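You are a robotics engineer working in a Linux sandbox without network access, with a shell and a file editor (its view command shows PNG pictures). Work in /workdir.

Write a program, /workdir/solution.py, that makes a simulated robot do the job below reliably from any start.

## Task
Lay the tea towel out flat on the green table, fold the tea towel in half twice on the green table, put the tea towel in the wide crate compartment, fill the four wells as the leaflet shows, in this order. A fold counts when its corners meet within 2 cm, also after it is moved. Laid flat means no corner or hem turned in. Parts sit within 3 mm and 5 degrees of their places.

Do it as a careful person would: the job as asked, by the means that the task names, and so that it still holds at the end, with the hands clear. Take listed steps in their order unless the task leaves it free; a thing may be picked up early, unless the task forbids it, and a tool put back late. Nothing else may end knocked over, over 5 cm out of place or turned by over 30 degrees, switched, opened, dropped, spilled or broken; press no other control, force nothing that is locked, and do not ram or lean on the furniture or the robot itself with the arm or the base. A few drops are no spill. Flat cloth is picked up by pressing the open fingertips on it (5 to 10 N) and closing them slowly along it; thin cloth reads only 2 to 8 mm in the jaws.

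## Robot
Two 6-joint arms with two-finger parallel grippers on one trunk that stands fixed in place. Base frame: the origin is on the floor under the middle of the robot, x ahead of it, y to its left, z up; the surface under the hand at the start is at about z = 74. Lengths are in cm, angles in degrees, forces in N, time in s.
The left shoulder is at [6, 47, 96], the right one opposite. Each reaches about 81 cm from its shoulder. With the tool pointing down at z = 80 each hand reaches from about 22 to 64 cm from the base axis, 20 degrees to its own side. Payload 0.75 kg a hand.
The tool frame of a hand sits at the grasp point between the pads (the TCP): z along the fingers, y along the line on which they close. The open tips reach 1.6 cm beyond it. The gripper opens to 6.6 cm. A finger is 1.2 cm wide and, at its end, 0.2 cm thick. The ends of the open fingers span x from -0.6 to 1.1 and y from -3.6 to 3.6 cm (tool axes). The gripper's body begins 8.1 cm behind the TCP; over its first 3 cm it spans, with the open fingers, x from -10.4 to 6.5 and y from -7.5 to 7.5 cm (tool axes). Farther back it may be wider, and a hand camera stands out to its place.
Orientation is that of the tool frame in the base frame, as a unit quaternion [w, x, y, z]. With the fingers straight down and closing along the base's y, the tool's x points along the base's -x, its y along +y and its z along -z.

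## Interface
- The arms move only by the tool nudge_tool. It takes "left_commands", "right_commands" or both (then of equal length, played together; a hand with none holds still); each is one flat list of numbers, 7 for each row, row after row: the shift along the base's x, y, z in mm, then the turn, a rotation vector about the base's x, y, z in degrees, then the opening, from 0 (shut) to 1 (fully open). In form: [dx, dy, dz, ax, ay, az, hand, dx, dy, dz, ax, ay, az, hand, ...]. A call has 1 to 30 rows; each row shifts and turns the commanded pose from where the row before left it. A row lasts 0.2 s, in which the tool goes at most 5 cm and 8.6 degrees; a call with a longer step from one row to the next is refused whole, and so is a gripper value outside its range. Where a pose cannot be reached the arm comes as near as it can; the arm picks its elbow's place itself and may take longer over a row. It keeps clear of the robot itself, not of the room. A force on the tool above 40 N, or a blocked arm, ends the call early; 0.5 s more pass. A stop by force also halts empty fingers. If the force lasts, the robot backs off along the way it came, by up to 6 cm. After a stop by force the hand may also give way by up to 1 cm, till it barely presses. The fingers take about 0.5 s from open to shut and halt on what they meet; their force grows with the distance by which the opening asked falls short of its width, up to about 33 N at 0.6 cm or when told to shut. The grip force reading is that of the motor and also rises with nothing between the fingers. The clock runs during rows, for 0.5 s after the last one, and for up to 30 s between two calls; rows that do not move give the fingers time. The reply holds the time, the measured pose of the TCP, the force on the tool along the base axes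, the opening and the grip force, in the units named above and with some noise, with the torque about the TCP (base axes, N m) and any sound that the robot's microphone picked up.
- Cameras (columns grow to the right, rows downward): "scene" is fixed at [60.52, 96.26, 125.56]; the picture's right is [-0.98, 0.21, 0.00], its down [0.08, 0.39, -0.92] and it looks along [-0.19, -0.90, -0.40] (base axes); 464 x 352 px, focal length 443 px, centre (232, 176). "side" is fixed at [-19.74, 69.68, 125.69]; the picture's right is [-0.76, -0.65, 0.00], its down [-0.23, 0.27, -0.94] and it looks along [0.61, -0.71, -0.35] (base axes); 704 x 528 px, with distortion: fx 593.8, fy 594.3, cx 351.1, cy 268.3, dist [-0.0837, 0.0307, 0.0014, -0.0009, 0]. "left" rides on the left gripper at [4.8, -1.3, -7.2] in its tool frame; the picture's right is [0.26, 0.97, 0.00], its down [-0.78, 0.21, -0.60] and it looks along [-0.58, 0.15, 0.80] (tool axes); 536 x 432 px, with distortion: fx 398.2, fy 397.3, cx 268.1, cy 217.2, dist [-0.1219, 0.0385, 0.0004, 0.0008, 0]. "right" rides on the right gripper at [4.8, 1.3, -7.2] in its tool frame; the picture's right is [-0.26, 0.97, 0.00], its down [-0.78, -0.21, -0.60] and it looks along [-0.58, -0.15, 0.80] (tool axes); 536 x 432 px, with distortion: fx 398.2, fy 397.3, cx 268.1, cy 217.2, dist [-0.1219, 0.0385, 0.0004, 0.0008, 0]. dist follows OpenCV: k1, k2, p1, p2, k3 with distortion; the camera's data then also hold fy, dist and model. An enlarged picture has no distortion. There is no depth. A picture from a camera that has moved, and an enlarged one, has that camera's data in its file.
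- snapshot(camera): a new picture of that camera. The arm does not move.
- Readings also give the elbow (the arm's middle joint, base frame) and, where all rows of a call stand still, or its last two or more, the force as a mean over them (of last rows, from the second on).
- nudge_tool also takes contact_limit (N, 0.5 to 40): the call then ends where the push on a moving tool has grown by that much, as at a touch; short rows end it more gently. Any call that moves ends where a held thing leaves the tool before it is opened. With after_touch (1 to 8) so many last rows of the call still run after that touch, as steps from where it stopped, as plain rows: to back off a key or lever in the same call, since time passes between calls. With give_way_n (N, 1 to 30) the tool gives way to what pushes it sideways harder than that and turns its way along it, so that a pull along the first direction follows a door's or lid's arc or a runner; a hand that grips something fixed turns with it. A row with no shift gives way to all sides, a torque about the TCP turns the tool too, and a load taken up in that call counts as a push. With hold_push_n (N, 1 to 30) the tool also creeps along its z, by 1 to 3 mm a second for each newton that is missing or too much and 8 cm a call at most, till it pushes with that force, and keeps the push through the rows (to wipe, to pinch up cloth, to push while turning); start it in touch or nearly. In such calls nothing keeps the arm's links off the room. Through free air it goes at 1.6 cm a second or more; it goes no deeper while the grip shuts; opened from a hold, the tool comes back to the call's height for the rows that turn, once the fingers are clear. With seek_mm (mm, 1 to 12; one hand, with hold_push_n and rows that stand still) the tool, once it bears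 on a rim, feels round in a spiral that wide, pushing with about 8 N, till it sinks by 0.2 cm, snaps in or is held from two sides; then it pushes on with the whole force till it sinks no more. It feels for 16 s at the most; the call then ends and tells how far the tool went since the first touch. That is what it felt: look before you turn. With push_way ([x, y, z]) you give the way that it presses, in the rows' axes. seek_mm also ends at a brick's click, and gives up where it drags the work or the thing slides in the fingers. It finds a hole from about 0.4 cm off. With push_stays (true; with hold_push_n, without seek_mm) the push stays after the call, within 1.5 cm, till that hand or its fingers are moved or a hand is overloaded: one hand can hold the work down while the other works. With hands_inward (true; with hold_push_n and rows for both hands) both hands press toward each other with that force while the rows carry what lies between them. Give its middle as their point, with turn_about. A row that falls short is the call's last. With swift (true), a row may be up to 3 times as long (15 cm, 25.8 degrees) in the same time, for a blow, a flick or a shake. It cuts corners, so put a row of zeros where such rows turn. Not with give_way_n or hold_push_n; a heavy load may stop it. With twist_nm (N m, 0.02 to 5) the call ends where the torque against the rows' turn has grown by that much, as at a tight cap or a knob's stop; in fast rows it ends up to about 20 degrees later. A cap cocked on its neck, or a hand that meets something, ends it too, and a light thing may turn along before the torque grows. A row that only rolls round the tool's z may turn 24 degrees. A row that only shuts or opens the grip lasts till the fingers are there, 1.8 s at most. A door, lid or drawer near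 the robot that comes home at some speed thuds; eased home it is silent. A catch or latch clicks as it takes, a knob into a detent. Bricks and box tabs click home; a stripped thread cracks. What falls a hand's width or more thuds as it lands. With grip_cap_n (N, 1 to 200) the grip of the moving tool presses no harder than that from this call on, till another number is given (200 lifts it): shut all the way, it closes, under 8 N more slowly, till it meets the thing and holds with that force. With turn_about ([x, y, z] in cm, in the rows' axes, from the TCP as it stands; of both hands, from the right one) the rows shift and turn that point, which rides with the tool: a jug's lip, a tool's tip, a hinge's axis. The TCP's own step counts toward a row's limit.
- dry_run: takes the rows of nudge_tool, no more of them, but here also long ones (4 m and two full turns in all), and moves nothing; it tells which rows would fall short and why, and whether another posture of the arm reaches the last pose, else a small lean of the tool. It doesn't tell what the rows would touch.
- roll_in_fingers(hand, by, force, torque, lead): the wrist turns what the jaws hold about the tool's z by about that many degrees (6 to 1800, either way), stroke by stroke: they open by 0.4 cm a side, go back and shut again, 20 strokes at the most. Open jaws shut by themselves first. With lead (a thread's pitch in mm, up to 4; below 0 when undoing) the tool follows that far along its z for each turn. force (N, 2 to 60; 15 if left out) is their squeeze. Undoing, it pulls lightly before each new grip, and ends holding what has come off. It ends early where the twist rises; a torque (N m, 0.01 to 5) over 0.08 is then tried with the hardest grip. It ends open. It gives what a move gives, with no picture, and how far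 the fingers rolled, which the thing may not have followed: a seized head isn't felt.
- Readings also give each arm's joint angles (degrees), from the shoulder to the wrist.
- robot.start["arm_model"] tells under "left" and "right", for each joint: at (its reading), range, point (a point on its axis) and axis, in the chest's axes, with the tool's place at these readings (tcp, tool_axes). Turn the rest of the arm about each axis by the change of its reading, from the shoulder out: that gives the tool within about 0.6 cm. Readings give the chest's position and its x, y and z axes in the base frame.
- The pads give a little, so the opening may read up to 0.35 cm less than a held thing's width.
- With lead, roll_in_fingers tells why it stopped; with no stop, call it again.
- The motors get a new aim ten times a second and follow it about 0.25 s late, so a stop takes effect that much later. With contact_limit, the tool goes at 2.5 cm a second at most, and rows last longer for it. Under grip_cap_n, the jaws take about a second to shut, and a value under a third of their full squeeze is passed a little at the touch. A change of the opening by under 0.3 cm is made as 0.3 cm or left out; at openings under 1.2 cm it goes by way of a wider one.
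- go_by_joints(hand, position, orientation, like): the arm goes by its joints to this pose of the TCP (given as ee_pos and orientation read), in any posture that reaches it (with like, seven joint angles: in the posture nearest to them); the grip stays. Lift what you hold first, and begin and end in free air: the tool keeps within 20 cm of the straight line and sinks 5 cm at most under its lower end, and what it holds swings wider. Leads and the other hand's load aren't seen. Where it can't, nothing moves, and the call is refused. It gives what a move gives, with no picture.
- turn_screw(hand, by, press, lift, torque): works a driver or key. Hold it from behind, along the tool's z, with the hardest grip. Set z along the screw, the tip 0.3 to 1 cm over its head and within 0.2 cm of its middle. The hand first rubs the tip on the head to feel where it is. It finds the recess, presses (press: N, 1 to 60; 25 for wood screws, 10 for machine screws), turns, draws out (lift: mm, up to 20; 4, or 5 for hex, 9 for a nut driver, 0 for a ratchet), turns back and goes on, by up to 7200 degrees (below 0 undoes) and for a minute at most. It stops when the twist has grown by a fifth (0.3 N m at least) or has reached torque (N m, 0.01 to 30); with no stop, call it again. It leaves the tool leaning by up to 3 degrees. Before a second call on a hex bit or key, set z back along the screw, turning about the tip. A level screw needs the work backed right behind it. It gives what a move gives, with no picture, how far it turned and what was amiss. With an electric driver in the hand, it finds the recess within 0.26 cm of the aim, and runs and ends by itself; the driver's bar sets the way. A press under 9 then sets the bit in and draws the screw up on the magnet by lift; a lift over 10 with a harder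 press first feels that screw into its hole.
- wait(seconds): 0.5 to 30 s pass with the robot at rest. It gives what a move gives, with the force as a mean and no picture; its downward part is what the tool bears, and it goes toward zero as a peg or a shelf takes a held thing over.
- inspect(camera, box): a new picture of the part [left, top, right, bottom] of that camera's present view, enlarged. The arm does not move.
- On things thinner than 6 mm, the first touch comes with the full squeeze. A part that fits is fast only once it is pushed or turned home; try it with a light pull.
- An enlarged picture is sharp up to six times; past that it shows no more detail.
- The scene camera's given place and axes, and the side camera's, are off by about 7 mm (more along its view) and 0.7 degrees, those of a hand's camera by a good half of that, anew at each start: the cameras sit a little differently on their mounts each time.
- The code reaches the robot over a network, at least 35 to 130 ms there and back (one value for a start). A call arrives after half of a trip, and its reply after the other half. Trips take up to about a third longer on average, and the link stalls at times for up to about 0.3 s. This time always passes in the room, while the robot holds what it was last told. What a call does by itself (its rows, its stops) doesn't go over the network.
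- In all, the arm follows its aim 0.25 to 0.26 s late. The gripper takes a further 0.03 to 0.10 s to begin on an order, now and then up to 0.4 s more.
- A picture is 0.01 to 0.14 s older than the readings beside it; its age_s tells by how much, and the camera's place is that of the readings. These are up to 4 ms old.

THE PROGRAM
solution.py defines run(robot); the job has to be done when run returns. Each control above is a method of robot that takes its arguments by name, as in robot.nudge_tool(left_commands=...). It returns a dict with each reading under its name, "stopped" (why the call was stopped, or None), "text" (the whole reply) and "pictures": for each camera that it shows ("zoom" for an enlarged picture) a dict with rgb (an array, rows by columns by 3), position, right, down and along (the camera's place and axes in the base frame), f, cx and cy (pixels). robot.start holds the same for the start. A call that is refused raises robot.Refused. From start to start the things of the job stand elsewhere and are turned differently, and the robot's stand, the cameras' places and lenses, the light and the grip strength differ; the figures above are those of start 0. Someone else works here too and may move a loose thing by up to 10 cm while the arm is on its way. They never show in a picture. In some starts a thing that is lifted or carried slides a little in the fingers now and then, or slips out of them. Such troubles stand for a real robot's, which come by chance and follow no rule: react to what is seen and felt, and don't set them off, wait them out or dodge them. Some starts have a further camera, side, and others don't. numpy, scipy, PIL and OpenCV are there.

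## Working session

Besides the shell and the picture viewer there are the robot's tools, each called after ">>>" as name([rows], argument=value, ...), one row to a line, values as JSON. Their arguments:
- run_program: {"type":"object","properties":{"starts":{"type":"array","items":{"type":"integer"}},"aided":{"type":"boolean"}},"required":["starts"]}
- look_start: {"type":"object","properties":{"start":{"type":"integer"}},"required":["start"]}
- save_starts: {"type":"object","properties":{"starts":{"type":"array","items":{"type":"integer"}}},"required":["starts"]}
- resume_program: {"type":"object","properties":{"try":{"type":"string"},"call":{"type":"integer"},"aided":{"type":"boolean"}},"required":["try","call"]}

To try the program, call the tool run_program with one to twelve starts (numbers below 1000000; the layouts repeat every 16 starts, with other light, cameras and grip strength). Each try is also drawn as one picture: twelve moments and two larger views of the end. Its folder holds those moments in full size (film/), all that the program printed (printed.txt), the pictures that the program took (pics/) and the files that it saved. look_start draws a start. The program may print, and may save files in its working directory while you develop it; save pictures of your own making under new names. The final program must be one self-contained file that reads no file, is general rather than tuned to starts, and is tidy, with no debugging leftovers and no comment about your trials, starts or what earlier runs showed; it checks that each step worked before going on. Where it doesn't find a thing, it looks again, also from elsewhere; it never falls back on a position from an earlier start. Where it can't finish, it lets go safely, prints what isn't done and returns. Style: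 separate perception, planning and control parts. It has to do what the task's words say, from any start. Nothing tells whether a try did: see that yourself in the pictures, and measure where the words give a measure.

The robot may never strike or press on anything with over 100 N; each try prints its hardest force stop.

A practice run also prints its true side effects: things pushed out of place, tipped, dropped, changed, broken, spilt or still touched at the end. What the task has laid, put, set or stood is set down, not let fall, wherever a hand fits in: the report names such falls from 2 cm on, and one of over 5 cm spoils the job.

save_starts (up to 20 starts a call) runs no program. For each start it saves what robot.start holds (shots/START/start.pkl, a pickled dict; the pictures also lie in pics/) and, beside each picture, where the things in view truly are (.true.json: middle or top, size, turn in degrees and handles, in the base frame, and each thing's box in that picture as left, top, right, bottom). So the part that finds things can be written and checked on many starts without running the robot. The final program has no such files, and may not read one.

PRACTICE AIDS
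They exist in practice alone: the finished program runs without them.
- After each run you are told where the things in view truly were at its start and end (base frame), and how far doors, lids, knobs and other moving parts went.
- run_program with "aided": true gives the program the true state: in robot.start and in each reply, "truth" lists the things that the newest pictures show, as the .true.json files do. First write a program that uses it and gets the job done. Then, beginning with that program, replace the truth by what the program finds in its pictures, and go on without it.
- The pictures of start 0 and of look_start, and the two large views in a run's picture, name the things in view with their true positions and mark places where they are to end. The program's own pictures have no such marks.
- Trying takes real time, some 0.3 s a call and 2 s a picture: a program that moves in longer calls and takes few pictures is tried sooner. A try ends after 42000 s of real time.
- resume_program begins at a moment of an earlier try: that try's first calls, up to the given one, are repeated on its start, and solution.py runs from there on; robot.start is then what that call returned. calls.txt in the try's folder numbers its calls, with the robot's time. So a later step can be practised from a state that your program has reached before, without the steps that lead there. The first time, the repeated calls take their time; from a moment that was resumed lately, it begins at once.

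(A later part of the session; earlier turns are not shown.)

View /workdir/view/a.png

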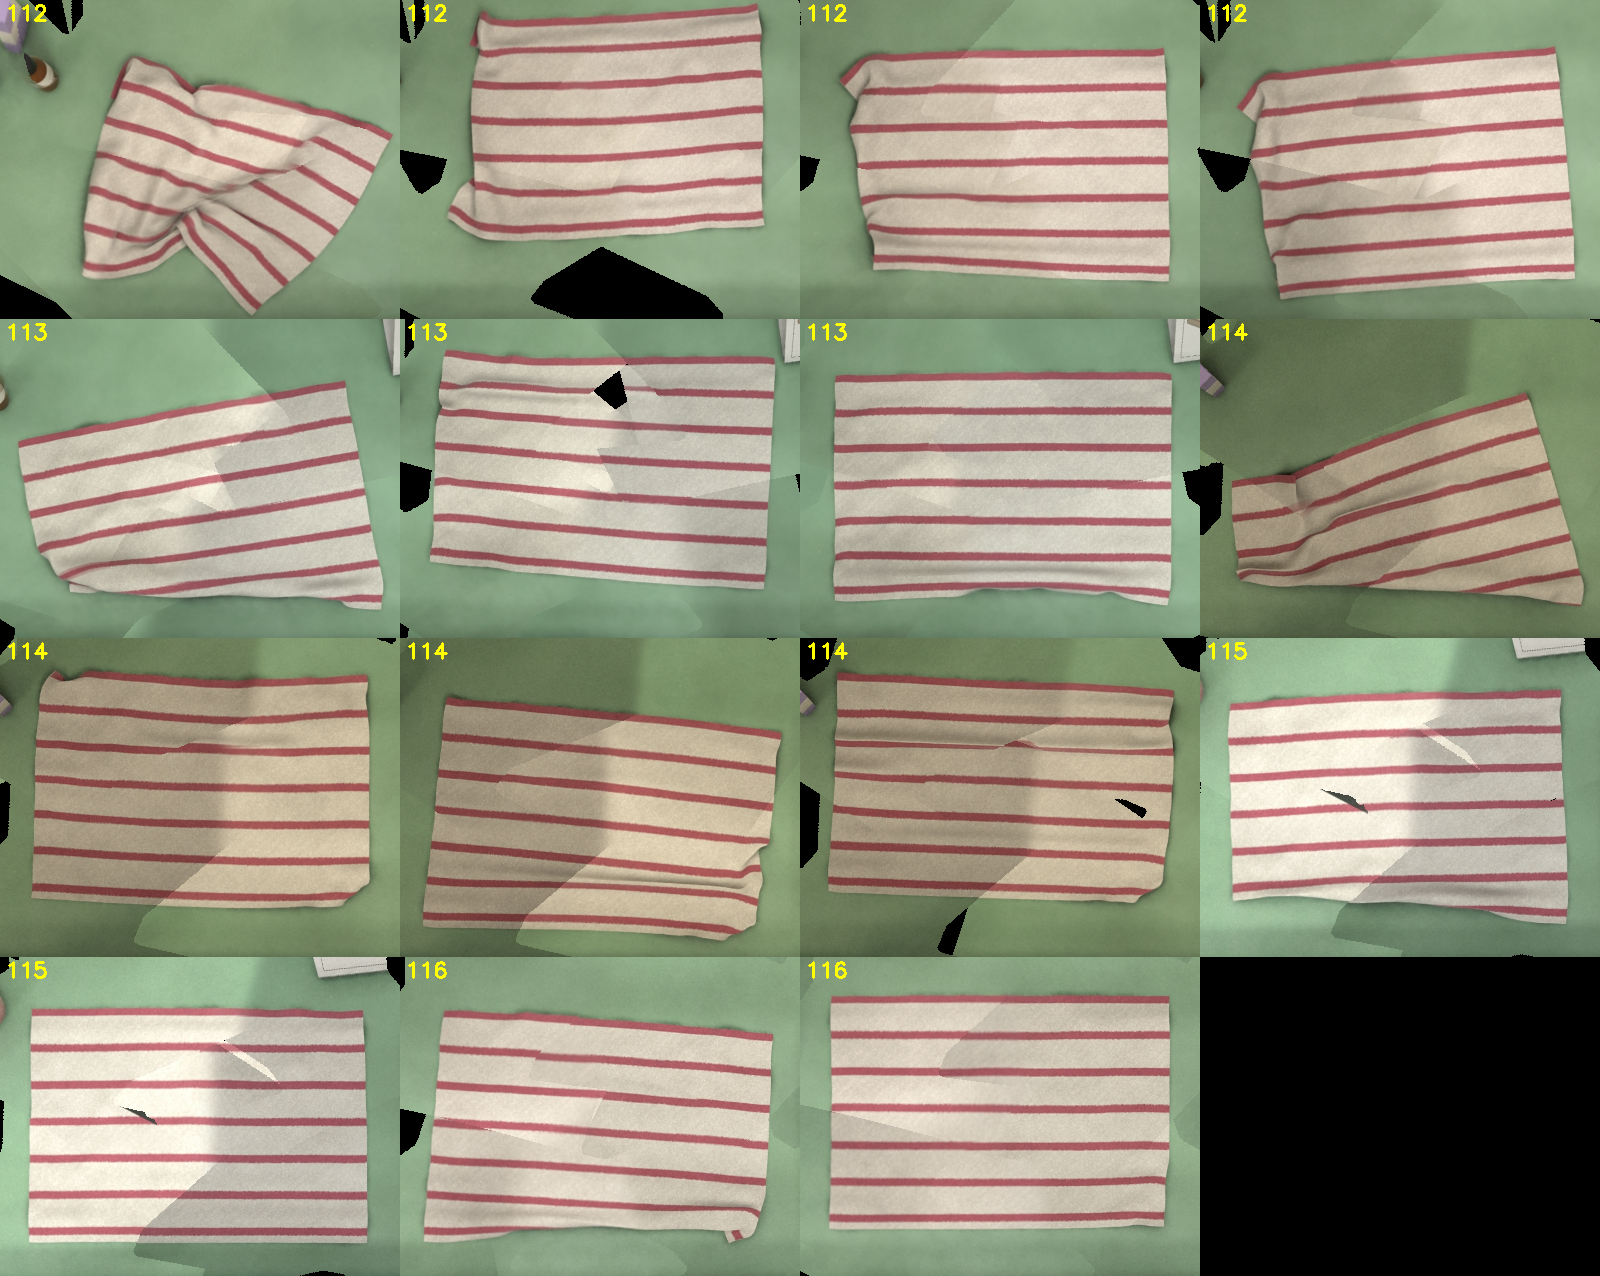

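```bash
cd /workdir; wc -l src/*.py; ls dev | tr '\n' ' '; ls runs | tail -15
```

```text
   184 src/a_base.py
   179 src/b_view.py
   281 src/c_things.py
   147 src/d_towel.py
   491 src/f_plan.py
   270 src/g_rig.py
   493 src/h_job.py
  2045 total
a1.py a2.py a3.py a4.py a5.py an1.py an2.py build.sh c0.py c1.py c2.py c3.py c4.py c5.py c6.py c7.py c8.py cals.py cals2.py cc.py chain.py cl.py cl2.py cl3.py cl4.py cl5.py cl6.py cl7.py cl8.py core.py crop.py d2.pkl devkit.py e1.py e10.py e11.py e12.py e13.py e14.py e15.py e16.py e17.py e2.py e3.py e4.py e5.py e6.py e7.py e8.py e9.py ed.py f_plan_old.py fake.py g_rig_old.py gaps.py h1.py h9.pkl heaps.pkl k1.py last.py last.sh lib0.py log1.py m1.py m2.py m3.py m4.py m5.py m6.py m7.py m8.py m9.py mkcal.py mkheap.py model.py n1.py ov.py p1.py p2.py p3.py p4.py p5.py p6.py p7.py res.py sh.py show.py slips.py src020 st.py t0.py t1.py t10.py t2.py t3.py t4.py t5.py t6.py t7.py t8.py t9.py tags.py tools.py v20.py v24.py wall.sh wlog.py world.py x1.py x2.py 021_start97
022_start100
023_start100
024_start112
024_start113
024_start114
024_start115
024_start116
024_start118
024_start120
024_start121
024_start122
024_start124
024_start125
024_start126
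```

```bash
cd /workdir; cat src/a_base.py src/g_rig.py
```

```text
"""Flatten and fold a tea towel, lay it in the gift crate and fill the crate's four wells.

Lengths are in cm and angles in degrees, in the robot's base frame.  The file has five
parts: geometry, perception, planning, control, and the steps of the job.
"""
import contextlib
import itertools
import math
from collections import namedtuple
from functools import cached_property, partial

import cv2
import numpy as np
from scipy import ndimage
from scipy.optimize import least_squares
from scipy.spatial.transform import Rotation

HANDS = ("left", "right")
SIDE = {"left": 1, "right": -1}
TABLE_Z = 74.0
JAW_SPAN = 6.6
TIP_REACH = 1.6


class Failure(Exception):
    """A step cannot be done."""


# ======================================================================================
# Geometry
# ======================================================================================

Pose = namedtuple("Pose", "p R")
UP = np.array([0.0, 0.0, 1.0])
TOOL_DOWN = np.diag([-1.0, 1.0, -1.0])


def unit(v):
    v = np.asarray(v, float)
    return v / (np.linalg.norm(v, axis=-1, keepdims=True) + 1e-12)


def norm(v):
    return np.linalg.norm(v, axis=-1)


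def rot(axis, angle):
    """The turn about axis 0, 1 or 2."""
    c, s = math.cos(math.radians(angle)), math.sin(math.radians(angle))
    i, j = (axis + 1) % 3, (axis + 2) % 3
    R = np.eye(3)
    R[i, i], R[i, j], R[j, i], R[j, j] = c, -s, s, c
    return R


def turn_matrix(vector):
    return cv2.Rodrigues(np.radians(np.asarray(vector, float)))[0]


def turn_vector(R):
    return np.degrees(Rotation.from_matrix(R).as_rotvec())


def tool_axes(yaw=0.0, pitch=0.0, roll=0.0):
    """Fingers down and the camera facing along yaw; pitch leans the fingers that way."""
    return rot(2, yaw) @ rot(1, -pitch) @ rot(0, roll) @ TOOL_DOWN


def heading(v):
    return math.degrees(math.atan2(v[1], v[0]))


def along(angle):
    return np.array([math.cos(math.radians(angle)), math.sin(math.radians(angle))])


def across(v):
    return np.stack([-v[..., 1], v[..., 0]], -1)


def wrap(angle, period=360.0):
    return (angle + period / 2) % period - period / 2


def at_height(xy, z):
    xy = np.asarray(xy, float)[..., :2]
    return np.concatenate([xy, np.broadcast_to(z, xy.shape[:-1])[..., None]], -1)


def blend(a, b, share):
    return Pose(a.p + (b.p - a.p) * share, turn_matrix(turn_vector(b.R @ a.R.T) * share) @ a.R)


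def pose_gap(a, b, length, angle):
    """How many steps of that length and angle lie between two poses."""
    return max(norm(b.p - a.p) / length, norm(turn_vector(b.R @ a.R.T)) / angle)


def raised(pose, height):
    return Pose(pose.p + UP * height, pose.R)


def drawn_back(pose, way):
    return Pose(pose.p - pose.R[:, 2] * way, pose.R)


class Arm:
    """One arm's kinematics, and how its true posture differs from the motors' readings."""

    JOINTS = [0, 1, 3, 4, 5, 6]
    FLANGE_TO_TOOL = np.array([[0.0, 0.0, 1.0], [0.0, 1.0, 0.0], [-1.0, 0.0, 0.0]])
    UPPER, ELBOW_CRANK, FOREARM, HAND = 30.594, 11.31, 30.0, 19.97
    FRICTION = np.array([0.30, 0.25, 0.28, 0.14, 0.08, 0.30])
    SOFTNESS = np.array([0.0, 0.18, 0.17, 1.1, 0.9, 0.0])
    # Joint offsets, the camera's turn and shift on its mount, and three joints' scale errors.
    ERROR_SPREAD = np.array([1.0, 1.0, 1.0, 2.5, 2.5, 2.5] + [0.35] * 3 + [0.3] * 3 + [0.25] * 3)

    def __init__(self, hand, start):
        model = start["arm_model"][hand]
        self.hand = hand
        self.shoulder = np.add(model["point"][1], np.round(start["chest position"], 1))
        self.sign = np.array([-1.0, 1, 1, -1, 1, -1]) if hand == "left" else np.ones(6)
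        self.low, self.high = np.array(model["range"], float)[self.JOINTS].T
        self.errors = np.zeros(len(self.ERROR_SPREAD))

    def links(self, q):
        """The axes of waist, forearm, wrist and flange, and the places of elbow and wrist."""
        q = q * self.sign
        waist = rot(2, q[0])
        elbow = self.shoulder + waist @ rot(1, q[1] + self.ELBOW_CRANK)[:, 2] * self.UPPER
        forearm = waist @ rot(1, q[1] + q[2] - 90)
        wrist = forearm @ rot(0, q[3])
        flange = wrist @ rot(1, q[4]) @ rot(0, q[5])
        return waist, forearm, wrist, flange, elbow, elbow + forearm[:, 0] * self.FOREARM

    def forward(self, q):
        flange, _, wrist = self.links(q)[3:]
        return Pose(wrist + flange[:, 0] * self.HAND, flange @ self.FLANGE_TO_TOOL)

    def inverse(self, pose, margin=0.0):
        """The elbow-up joint angles for a pose, or None if they lack this much room."""
        w = pose.p - pose.R[:, 2] * self.HAND - self.shoulder
        d = norm(w)
        if not 12.0 < d < self.UPPER + self.FOREARM - 0.02:
            return None
        lift = math.acos((self.UPPER ** 2 + d * d - self.FOREARM ** 2) / (2 * self.UPPER * d))
        bend = math.acos((self.UPPER ** 2 + self.FOREARM ** 2 - d * d) / (2 * self.UPPER * self.FOREARM))
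        q1 = heading(w)
        q2 = math.degrees(math.atan2(math.hypot(w[0], w[1]), w[2]) - lift) - self.ELBOW_CRANK
        q3 = 180 - math.degrees(bend) + self.ELBOW_CRANK
        N = (rot(2, q1) @ rot(1, q2 + q3 - 90)).T @ pose.R @ self.FLANGE_TO_TOOL.T
        wrist = np.degrees([math.atan2(N[1, 0], -N[2, 0]), math.acos(np.clip(N[0, 0], -1, 1)),
                            math.atan2(N[0, 1], N[0, 2])])
        q = np.r_[q1, q2, q3, wrist] * self.sign
        return q if self.room(q) >= margin else None

    def room(self, q):
        """How far the joints are from their ends, a straight elbow and a straight wrist."""
        return min((q - self.low).min(), (self.high - q).min(),
                   (q[2] - self.ELBOW_CRANK - 18) / 2, q[4] - 8)

    def offset(self, q, errors=None):
        """True joint angles less their readings."""
        errors = self.errors if errors is None else errors
        scale = np.zeros(6)
        scale[[1, 2, 4]] = errors[12:15] * np.radians(q[[1, 2, 4]] - [20, 80, 80])
        return errors[:6] + scale

    def rest_error(self, q, direction, push=0.0):
        """How far each joint stops from its aim after moving in the given direction."""
        sag = self.sag(q, push)
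        return sag - direction * (self.FRICTION + 0.35 * abs(sag))

    def sag(self, q, push=0.0):
        """How far each joint bends from its aim, with the fingertips pushing down by so many N."""
        waist, forearm, wrist, flange, elbow, centre = self.links(q)
        masses = [((self.shoulder + elbow) / 2, 0.8), ((elbow + centre) / 2, 0.75),
                  (centre + flange[:, 0] * 8 + flange[:, 2] * 1.5, 0.7),
                  (centre + flange[:, 0] * (self.HAND + TIP_REACH), -push / 9.81)]
        axes = [(self.shoulder, waist[:, 1], 0), (elbow, waist[:, 1], 1),
                (centre, forearm[:, 0], 2), (centre, wrist[:, 1], 2)]
        moments = [sum(kg * 0.0981 * ((c[0] - o[0]) * a[1] - (c[1] - o[1]) * a[0]) for c, kg in masses[i:])
                   for o, a, i in axes]
        return np.r_[0.0, moments, 0.0] * self.sign * self.SOFTNESS


# ======================================================================================
# Control
# ======================================================================================

GRIP_FORCE = 15
CLOTH_Z = TABLE_Z + 0.2


class Rig:
    """Moves the hands to true poses, making up for joint errors, sag and friction."""

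    ROW_TIME = 0.2

    def __init__(self, robot):
        self.robot = robot
        self.reading = robot.start
        self.arms = {h: Arm(h, robot.start) for h in HANDS}
        self.blocks = [STAND]
        self.width = {h: JAW_SPAN for h in HANDS}
        self.push = {h: 0.0 for h in HANDS}
        self.goal, self.aim, self.drag, self.pivot = {}, {}, {}, {}
        for hand in HANDS:
            self.drag[hand] = np.zeros(6)
            self.resync(hand)

    # ---- readings

    def read_joints(self, hand):
        return np.array(self.reading[hand + "_joint angles"], float)[Arm.JOINTS]

    def joints(self, hand):
        q = self.read_joints(hand)
        return q + self.arms[hand].offset(q)

    def pose(self, hand):
        return self.arms[hand].forward(self.joints(hand))

    def opening(self, hand):
        return self.reading[hand + "_opening"]

    def force(self, hand):
        return np.array(self.reading[hand + "_force"], float)

    def look(self, hand):
        picture = self.robot.snapshot(camera=hand)["pictures"][hand]
        return View(picture, self.arms[hand], self.read_joints(hand), self.opening(hand))

    # ---- moving

    def aim_for(self, hand, q):
        """The pose to ask for so that the joints come to rest at the true angles q."""
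        arm = self.arms[hand]
        return arm.forward(q - arm.offset(q) - arm.rest_error(q, self.drag[hand], self.push[hand]))

    def resync(self, hand):
        """Take the motors' aim anew from where the hand rests."""
        self.goal[hand] = self.pivot[hand] = self.joints(hand)
        self.aim[hand] = self.aim_for(hand, self.goal[hand])

    def target(self, hand):
        """The true pose that the hand was last sent to."""
        return self.arms[hand].forward(self.goal[hand])

    def next_row(self, hand, q, width, push):
        """The row that takes the hand on to the joint angles q."""
        self.push[hand] = push
        moved = q - self.pivot[hand]
        self.drag[hand] = np.where(abs(moved) > 0.2, np.sign(moved), self.drag[hand])
        self.pivot[hand] = np.where(moved * self.drag[hand] > 0, q, self.pivot[hand])
        before, after = self.aim[hand], self.aim_for(hand, q)
        after = blend(before, after, 1 / max(1.0, pose_gap(before, after, 4.9, 8.4)))
        self.goal[hand], self.aim[hand], self.width[hand] = q, after, width
        return [*(after.p - before.p) * 10, *turn_vector(after.R @ before.R.T), min(1.0, width / JAW_SPAN)]

    def play(self, tracks, widths=None, pushes=None, **options):
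        """Run rows of joint angles, jaw widths and downward pushes per hand; False if cut short."""
        count = max(len(track) for track in tracks.values())
        for first in range(0, count, 30):
            commands = {}
            for hand, track in tracks.items():
                columns = track, (widths or {}).get(hand, [self.width[hand]]), (pushes or {}).get(hand, [0.0])
                rows = [self.next_row(hand, *(column[min(i, len(column) - 1)] for column in columns))
                        for i in range(first, min(first + 30, count))]
                commands[hand + "_commands"] = [float(x) for row in rows for x in row]
            self.reading = self.robot.nudge_tool(**commands, **options)
            if self.reading["stopped"] or "out of reach" in self.reading["text"]:
                for hand in tracks:
                    self.resync(hand)
                return False
        return True

    def track(self, hand, poses, counts, by_joints=False):
        """Joint angles row by row, from the hand's goal through the poses."""
        arm, track = self.arms[hand], []
        q, pose = self.goal[hand], self.target(hand)
        for goal, count in zip(poses, counts):
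            end = arm.inverse(goal, -6)
            for share in np.arange(1, count + 1) / count:
                if by_joints and end is not None:
                    track.append(q + (end - q) * share)
                else:
                    track.append(arm.inverse(blend(pose, goal, share), -6))
            if any(step is None for step in track) or (by_joints and abs(end - q).max() > 200):
                raise Failure(f"the {hand} hand cannot reach {np.round(goal.p)}")
            q, pose = end, goal
        return track

    def follow(self, fine, speed, widths=None, ease=True, calm=False, **options):
        """Run finely stepped joint tracks at speed cm/s; calm ones do not set hanging cloth swinging."""
        step, rows = min(speed * self.ROW_TIME, 3.6), 1e-6
        for hand, joints in fine.items():
            poses = [self.arms[hand].forward(q) for q in joints]
            gaps = [pose_gap(a, b, step, min(6.5, 2 + 2 * step)) for a, b in zip(poses, poses[1:])]
            rows = np.maximum(rows, np.maximum(gaps, abs(np.diff(joints, axis=0)).max(1) / 11))
        clock = np.r_[0, np.cumsum(rows)]
        times = np.linspace(0, clock[-1], math.ceil(clock[-1]) + 1)
        times = np.r_[times[1:-1], times[-1] - times[1] * np.array([0.35, 0.08] * (ease and not calm) + [0])]
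        times = np.pad(times, 3 * calm, constant_values=(0, times[-1]))
        window = np.ones(4) / 4 if calm else np.ones(1)
        tracks = {h: list(np.array([np.convolve(np.interp(times, clock, q), window, "valid") for q in joints.T]).T)
                  for h, joints in fine.items()}
        return self.play(tracks, {h: [w] for h, w in (widths or {}).items()}, **options)

    def move(self, paths, speed=15.0, by_joints=False, **options):
        """Move the hands together through their poses (one or a list per hand)."""
        paths = {h: [p] if isinstance(p, Pose) else list(p) for h, p in paths.items()}
        counts = np.max([[1 + int(pose_gap(a, b, 1.5, 4)) for a, b in zip([self.target(h)] + poses, poses)]
                         for h, poses in paths.items()], axis=0)
        fine = {h: np.array([self.goal[h]] + self.track(h, poses, counts, by_joints)) for h, poses in paths.items()}
        return self.follow(fine, speed, **options)

    def travel(self, goals, widths=None, speed=20.0, ease=True):
        """Take hands to poses by a free way; a hand that is in the way goes home."""
        ends = {h: self.arms[h].inverse(pose, -2) for h, pose in goals.items()}
        if any(q is None for q in ends.values()):
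            raise Failure("a hand cannot reach its goal")
        stages = plan_travel(self.arms, self.goal, ends, self.blocks)
        for stage in stages:
            last = stage is stages[-1]
            if not self.follow(stage, speed, widths, ease and last) and not last:
                raise Failure("a hand was stopped on its way")

    def settle(self, hands, tolerance=0.15, tries=3):
        """Correct what the hands, in free air, are still off their goals."""
        for _ in range(tries):
            goals = {h: self.goal[h] for h in hands if norm(self.pose(h).p - self.target(h).p) > tolerance}
            if not goals:
                return
            for hand in goals:
                self.resync(hand)
            self.play({h: [q, q] for h, q in goals.items()})

    def jaws(self, widths, rows=2, goals=None, **options):
        """Open or shut the jaws evenly over so many rows, while the hands go on to goals."""
        goals = {h: (goals or {}).get(h, raised(self.target(h), 0.02)) for h in widths}
        tracks = {h: self.track(h, [goals[h]], [rows + 1]) for h in widths}
        ramps = {h: np.linspace(self.width[h], w, rows + 1)[1:] for h, w in widths.items()}
        return self.play(tracks, ramps, **options)

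    def tips(self):
        return {h: tip_of(self.target(h)) for h in HANDS}

    # ---- cloth

    def press(self, poses, push, starts=None):
        """Set the fingertips down with a push; returns how far above their poses they stop."""
        self.move(starts or {h: raised(pose, 1.2) for h, pose in poses.items()}, 8)
        self.settle(poses, 0.2, 2)
        self.play({h: self.track(h, [pose, pose], [3, 3]) for h, pose in poses.items()}, None,
                  {h: [0, 0, 0, push / 2, push] for h in poses})
        return {h: float(np.clip(self.pose(h).p[2] - pose.p[2], -0.5, 0.8)) for h, pose in poses.items()}

    def wipe(self, paths, push, widths=None, **options):
        """Take the pressed fingertips through poses, one a row."""
        self.play({h: self.track(h, poses, [1] * len(poses)) for h, poses in paths.items()}, widths,
                  {h: [push] for h in paths}, **options)

    def pinch(self, pinches, push=10.0, rows=6):
        """Press the fingertips down, shut them along the table and lift them a little; a miss is tried once more."""
        z = CLOTH_Z
        self.travel({h: k.pose(k.width, z + 4) for h, k in pinches.items()}, {h: k.width for h, k in pinches.items()}, ease=False)
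        for force in (push, push + 5):
            level = self.press({h: k.pose(k.width, z) for h, k in pinches.items()}, force)
            widths = {h: [k.width, *np.linspace(k.width, 0, rows + 1), 0, 0] for h, k in pinches.items()}
            self.wipe({h: [k.pose(max(0.4, w), z + level[h]) for w in widths[h][:-1]] for h, k in pinches.items()},
                      force, {h: steps[1:] for h, steps in widths.items()}, grip_cap_n=200)
            self.move({h: k.pose(0.4, z + 2.5) for h, k in pinches.items()}, 7, ease=False)
            pinches = {h: k for h, k in pinches.items() if not self.holds([h])}
            if not pinches:
                return
            self.jaws({h: k.width for h, k in pinches.items()}, 2, {h: k.pose(k.width, z + 4) for h, k in pinches.items()})
        raise Failure("a pinch missed the towel")

    def unpinch(self, pinches, draws, push=7.0, rows=6):
        """Set pinched ridges down, open them out along the table, and draw the cloth taut."""
        z, shares = CLOTH_Z, np.linspace(0, 1, rows + 1)[1:]
        level = self.press({h: k.pose(0.4, z) for h, k in pinches.items()}, push,
                           {h: k.pose(0.4, z + 1.6, k.out) for h, k in pinches.items()})
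        widths = {h: 0.4 + (k.width - 0.4) * shares for h, k in pinches.items()}
        self.wipe({h: [k.pose(w, z + level[h]) for w in [0.4, *widths[h]]]
                   + [k.pose(k.width, z + level[h], draws[h] * t) for t in (0, 0.25, 0.5, 0.75, 1, 1)]
                   for h, k in pinches.items()}, push, widths)
        self.move({h: k.pose(k.width, z + 3.5, draws[h]) for h, k in pinches.items()}, 8, ease=False)

    def iron(self, poses, push=7.0):
        """Press creases flat under the nearly shut fingertips."""
        self.move({h: raised(pose, 3.5) for h, pose in poses.items()}, 10, widths={h: 1.3 for h in poses}, ease=False)
        self.play({h: self.track(h, [pose, pose, raised(pose, 3.5)], [5, 3, 3]) for h, pose in poses.items()}, None,
                  {h: [0] * 5 + [push] * 3 + [0] for h in poses})

    def holds(self, hands, thickness=0.08):
        return all(self.opening(h) >= thickness for h in hands)

    def carry(self, pinches, stations, speed=None, **options):
        """Take pinched cloth through stations (a point, a turn and a lean per hand); one a row if no speed is given."""
        paths = {h: [k.carried(*station[h]) for station in stations] for h, k in pinches.items()}
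        for hand, pinch in pinches.items():
            pinch.turn, pinch.lean = stations[-1][hand][1:]
        if speed:
            done = self.move(paths, speed, by_joints=True, **options)
        else:
            done = self.play({h: self.track(h, poses, [1] * len(poses), True) for h, poses in paths.items()})
        if not (done and self.holds(pinches)):
            raise Failure("the towel was lost or caught on its way")

    def let_go(self, pinches, width=3.5, rise=5.0):
        """Open the outer fingers only, and rise."""
        outs = {h: at_height(along(heading(k.out) + k.turn), 0.0) for h, k in pinches.items()}
        tips = {h: self.tips()[h] + outs[h] * (width / 2 - 0.2) for h in pinches}
        self.jaws({h: width for h in pinches}, 4, {h: k.carried(tips[h]) for h, k in pinches.items()})
        self.move({h: k.carried(tips[h] + UP * rise) for h, k in pinches.items()}, 10, ease=False)

    def skid(self, hand, poses, width, push, hover=2.5):
        """Slide cloth over the table under the open fingertips."""
        self.travel(dict(HOME, **{hand: raised(poses[0], hover)}), {hand: width}, ease=False)
        level = self.press({hand: poses[0]}, push)[hand]
        self.wipe({hand: [raised(pose, level) for pose in poses[1:] + poses[-1:]]}, push)
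        self.resync(hand)
        self.move({hand: raised(self.target(hand), hover + 0.5)}, 8, ease=False)

    def set_down_cloth(self):
        """Lower whatever cloth the hands hold, and open them."""
        for hand in HANDS:
            if self.width[hand] < 0.1:
                tip = self.tips()[hand]
                clear = min(block.distance(at_height(tip, TABLE_Z + 3)) for block in self.blocks) > 8
                low = at_height(tip, min(tip[2], TABLE_Z + (5 if clear else 12)))
                self.move({hand: reaching(self.arms[hand], low, self.target(hand).R, -2)}, 12, by_joints=True)
                self.jaws({hand: JAW_SPAN})

    # ---- items

    def back_off(self, hand, way):
        """Draw the hand back along its fingers, if they are down among the things."""
        if tip_of(self.target(hand))[2] < CRUISE_Z - 3:
            self.move({hand: drawn_back(self.target(hand), way)}, 12, ease=False)

    def grip(self, hand, width):
        """Shut the jaws gently; True if they hold something about that wide."""
        self.jaws({hand: 0.0}, 2, grip_cap_n=GRIP_FORCE)
        self.play({hand: [self.goal[hand]] * 2})
        return abs(self.opening(hand) + 0.15 - width) < 0.5

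    def feel_for_hole(self, hand):
        """Let the robot push the held thing down, feeling round for a hole."""
        self.reading = self.robot.nudge_tool(**{hand + "_commands": [0.0] * 7 * 3}, hold_push_n=5, seek_mm=6)
        self.push[hand] = 5.0
        self.resync(hand)
```

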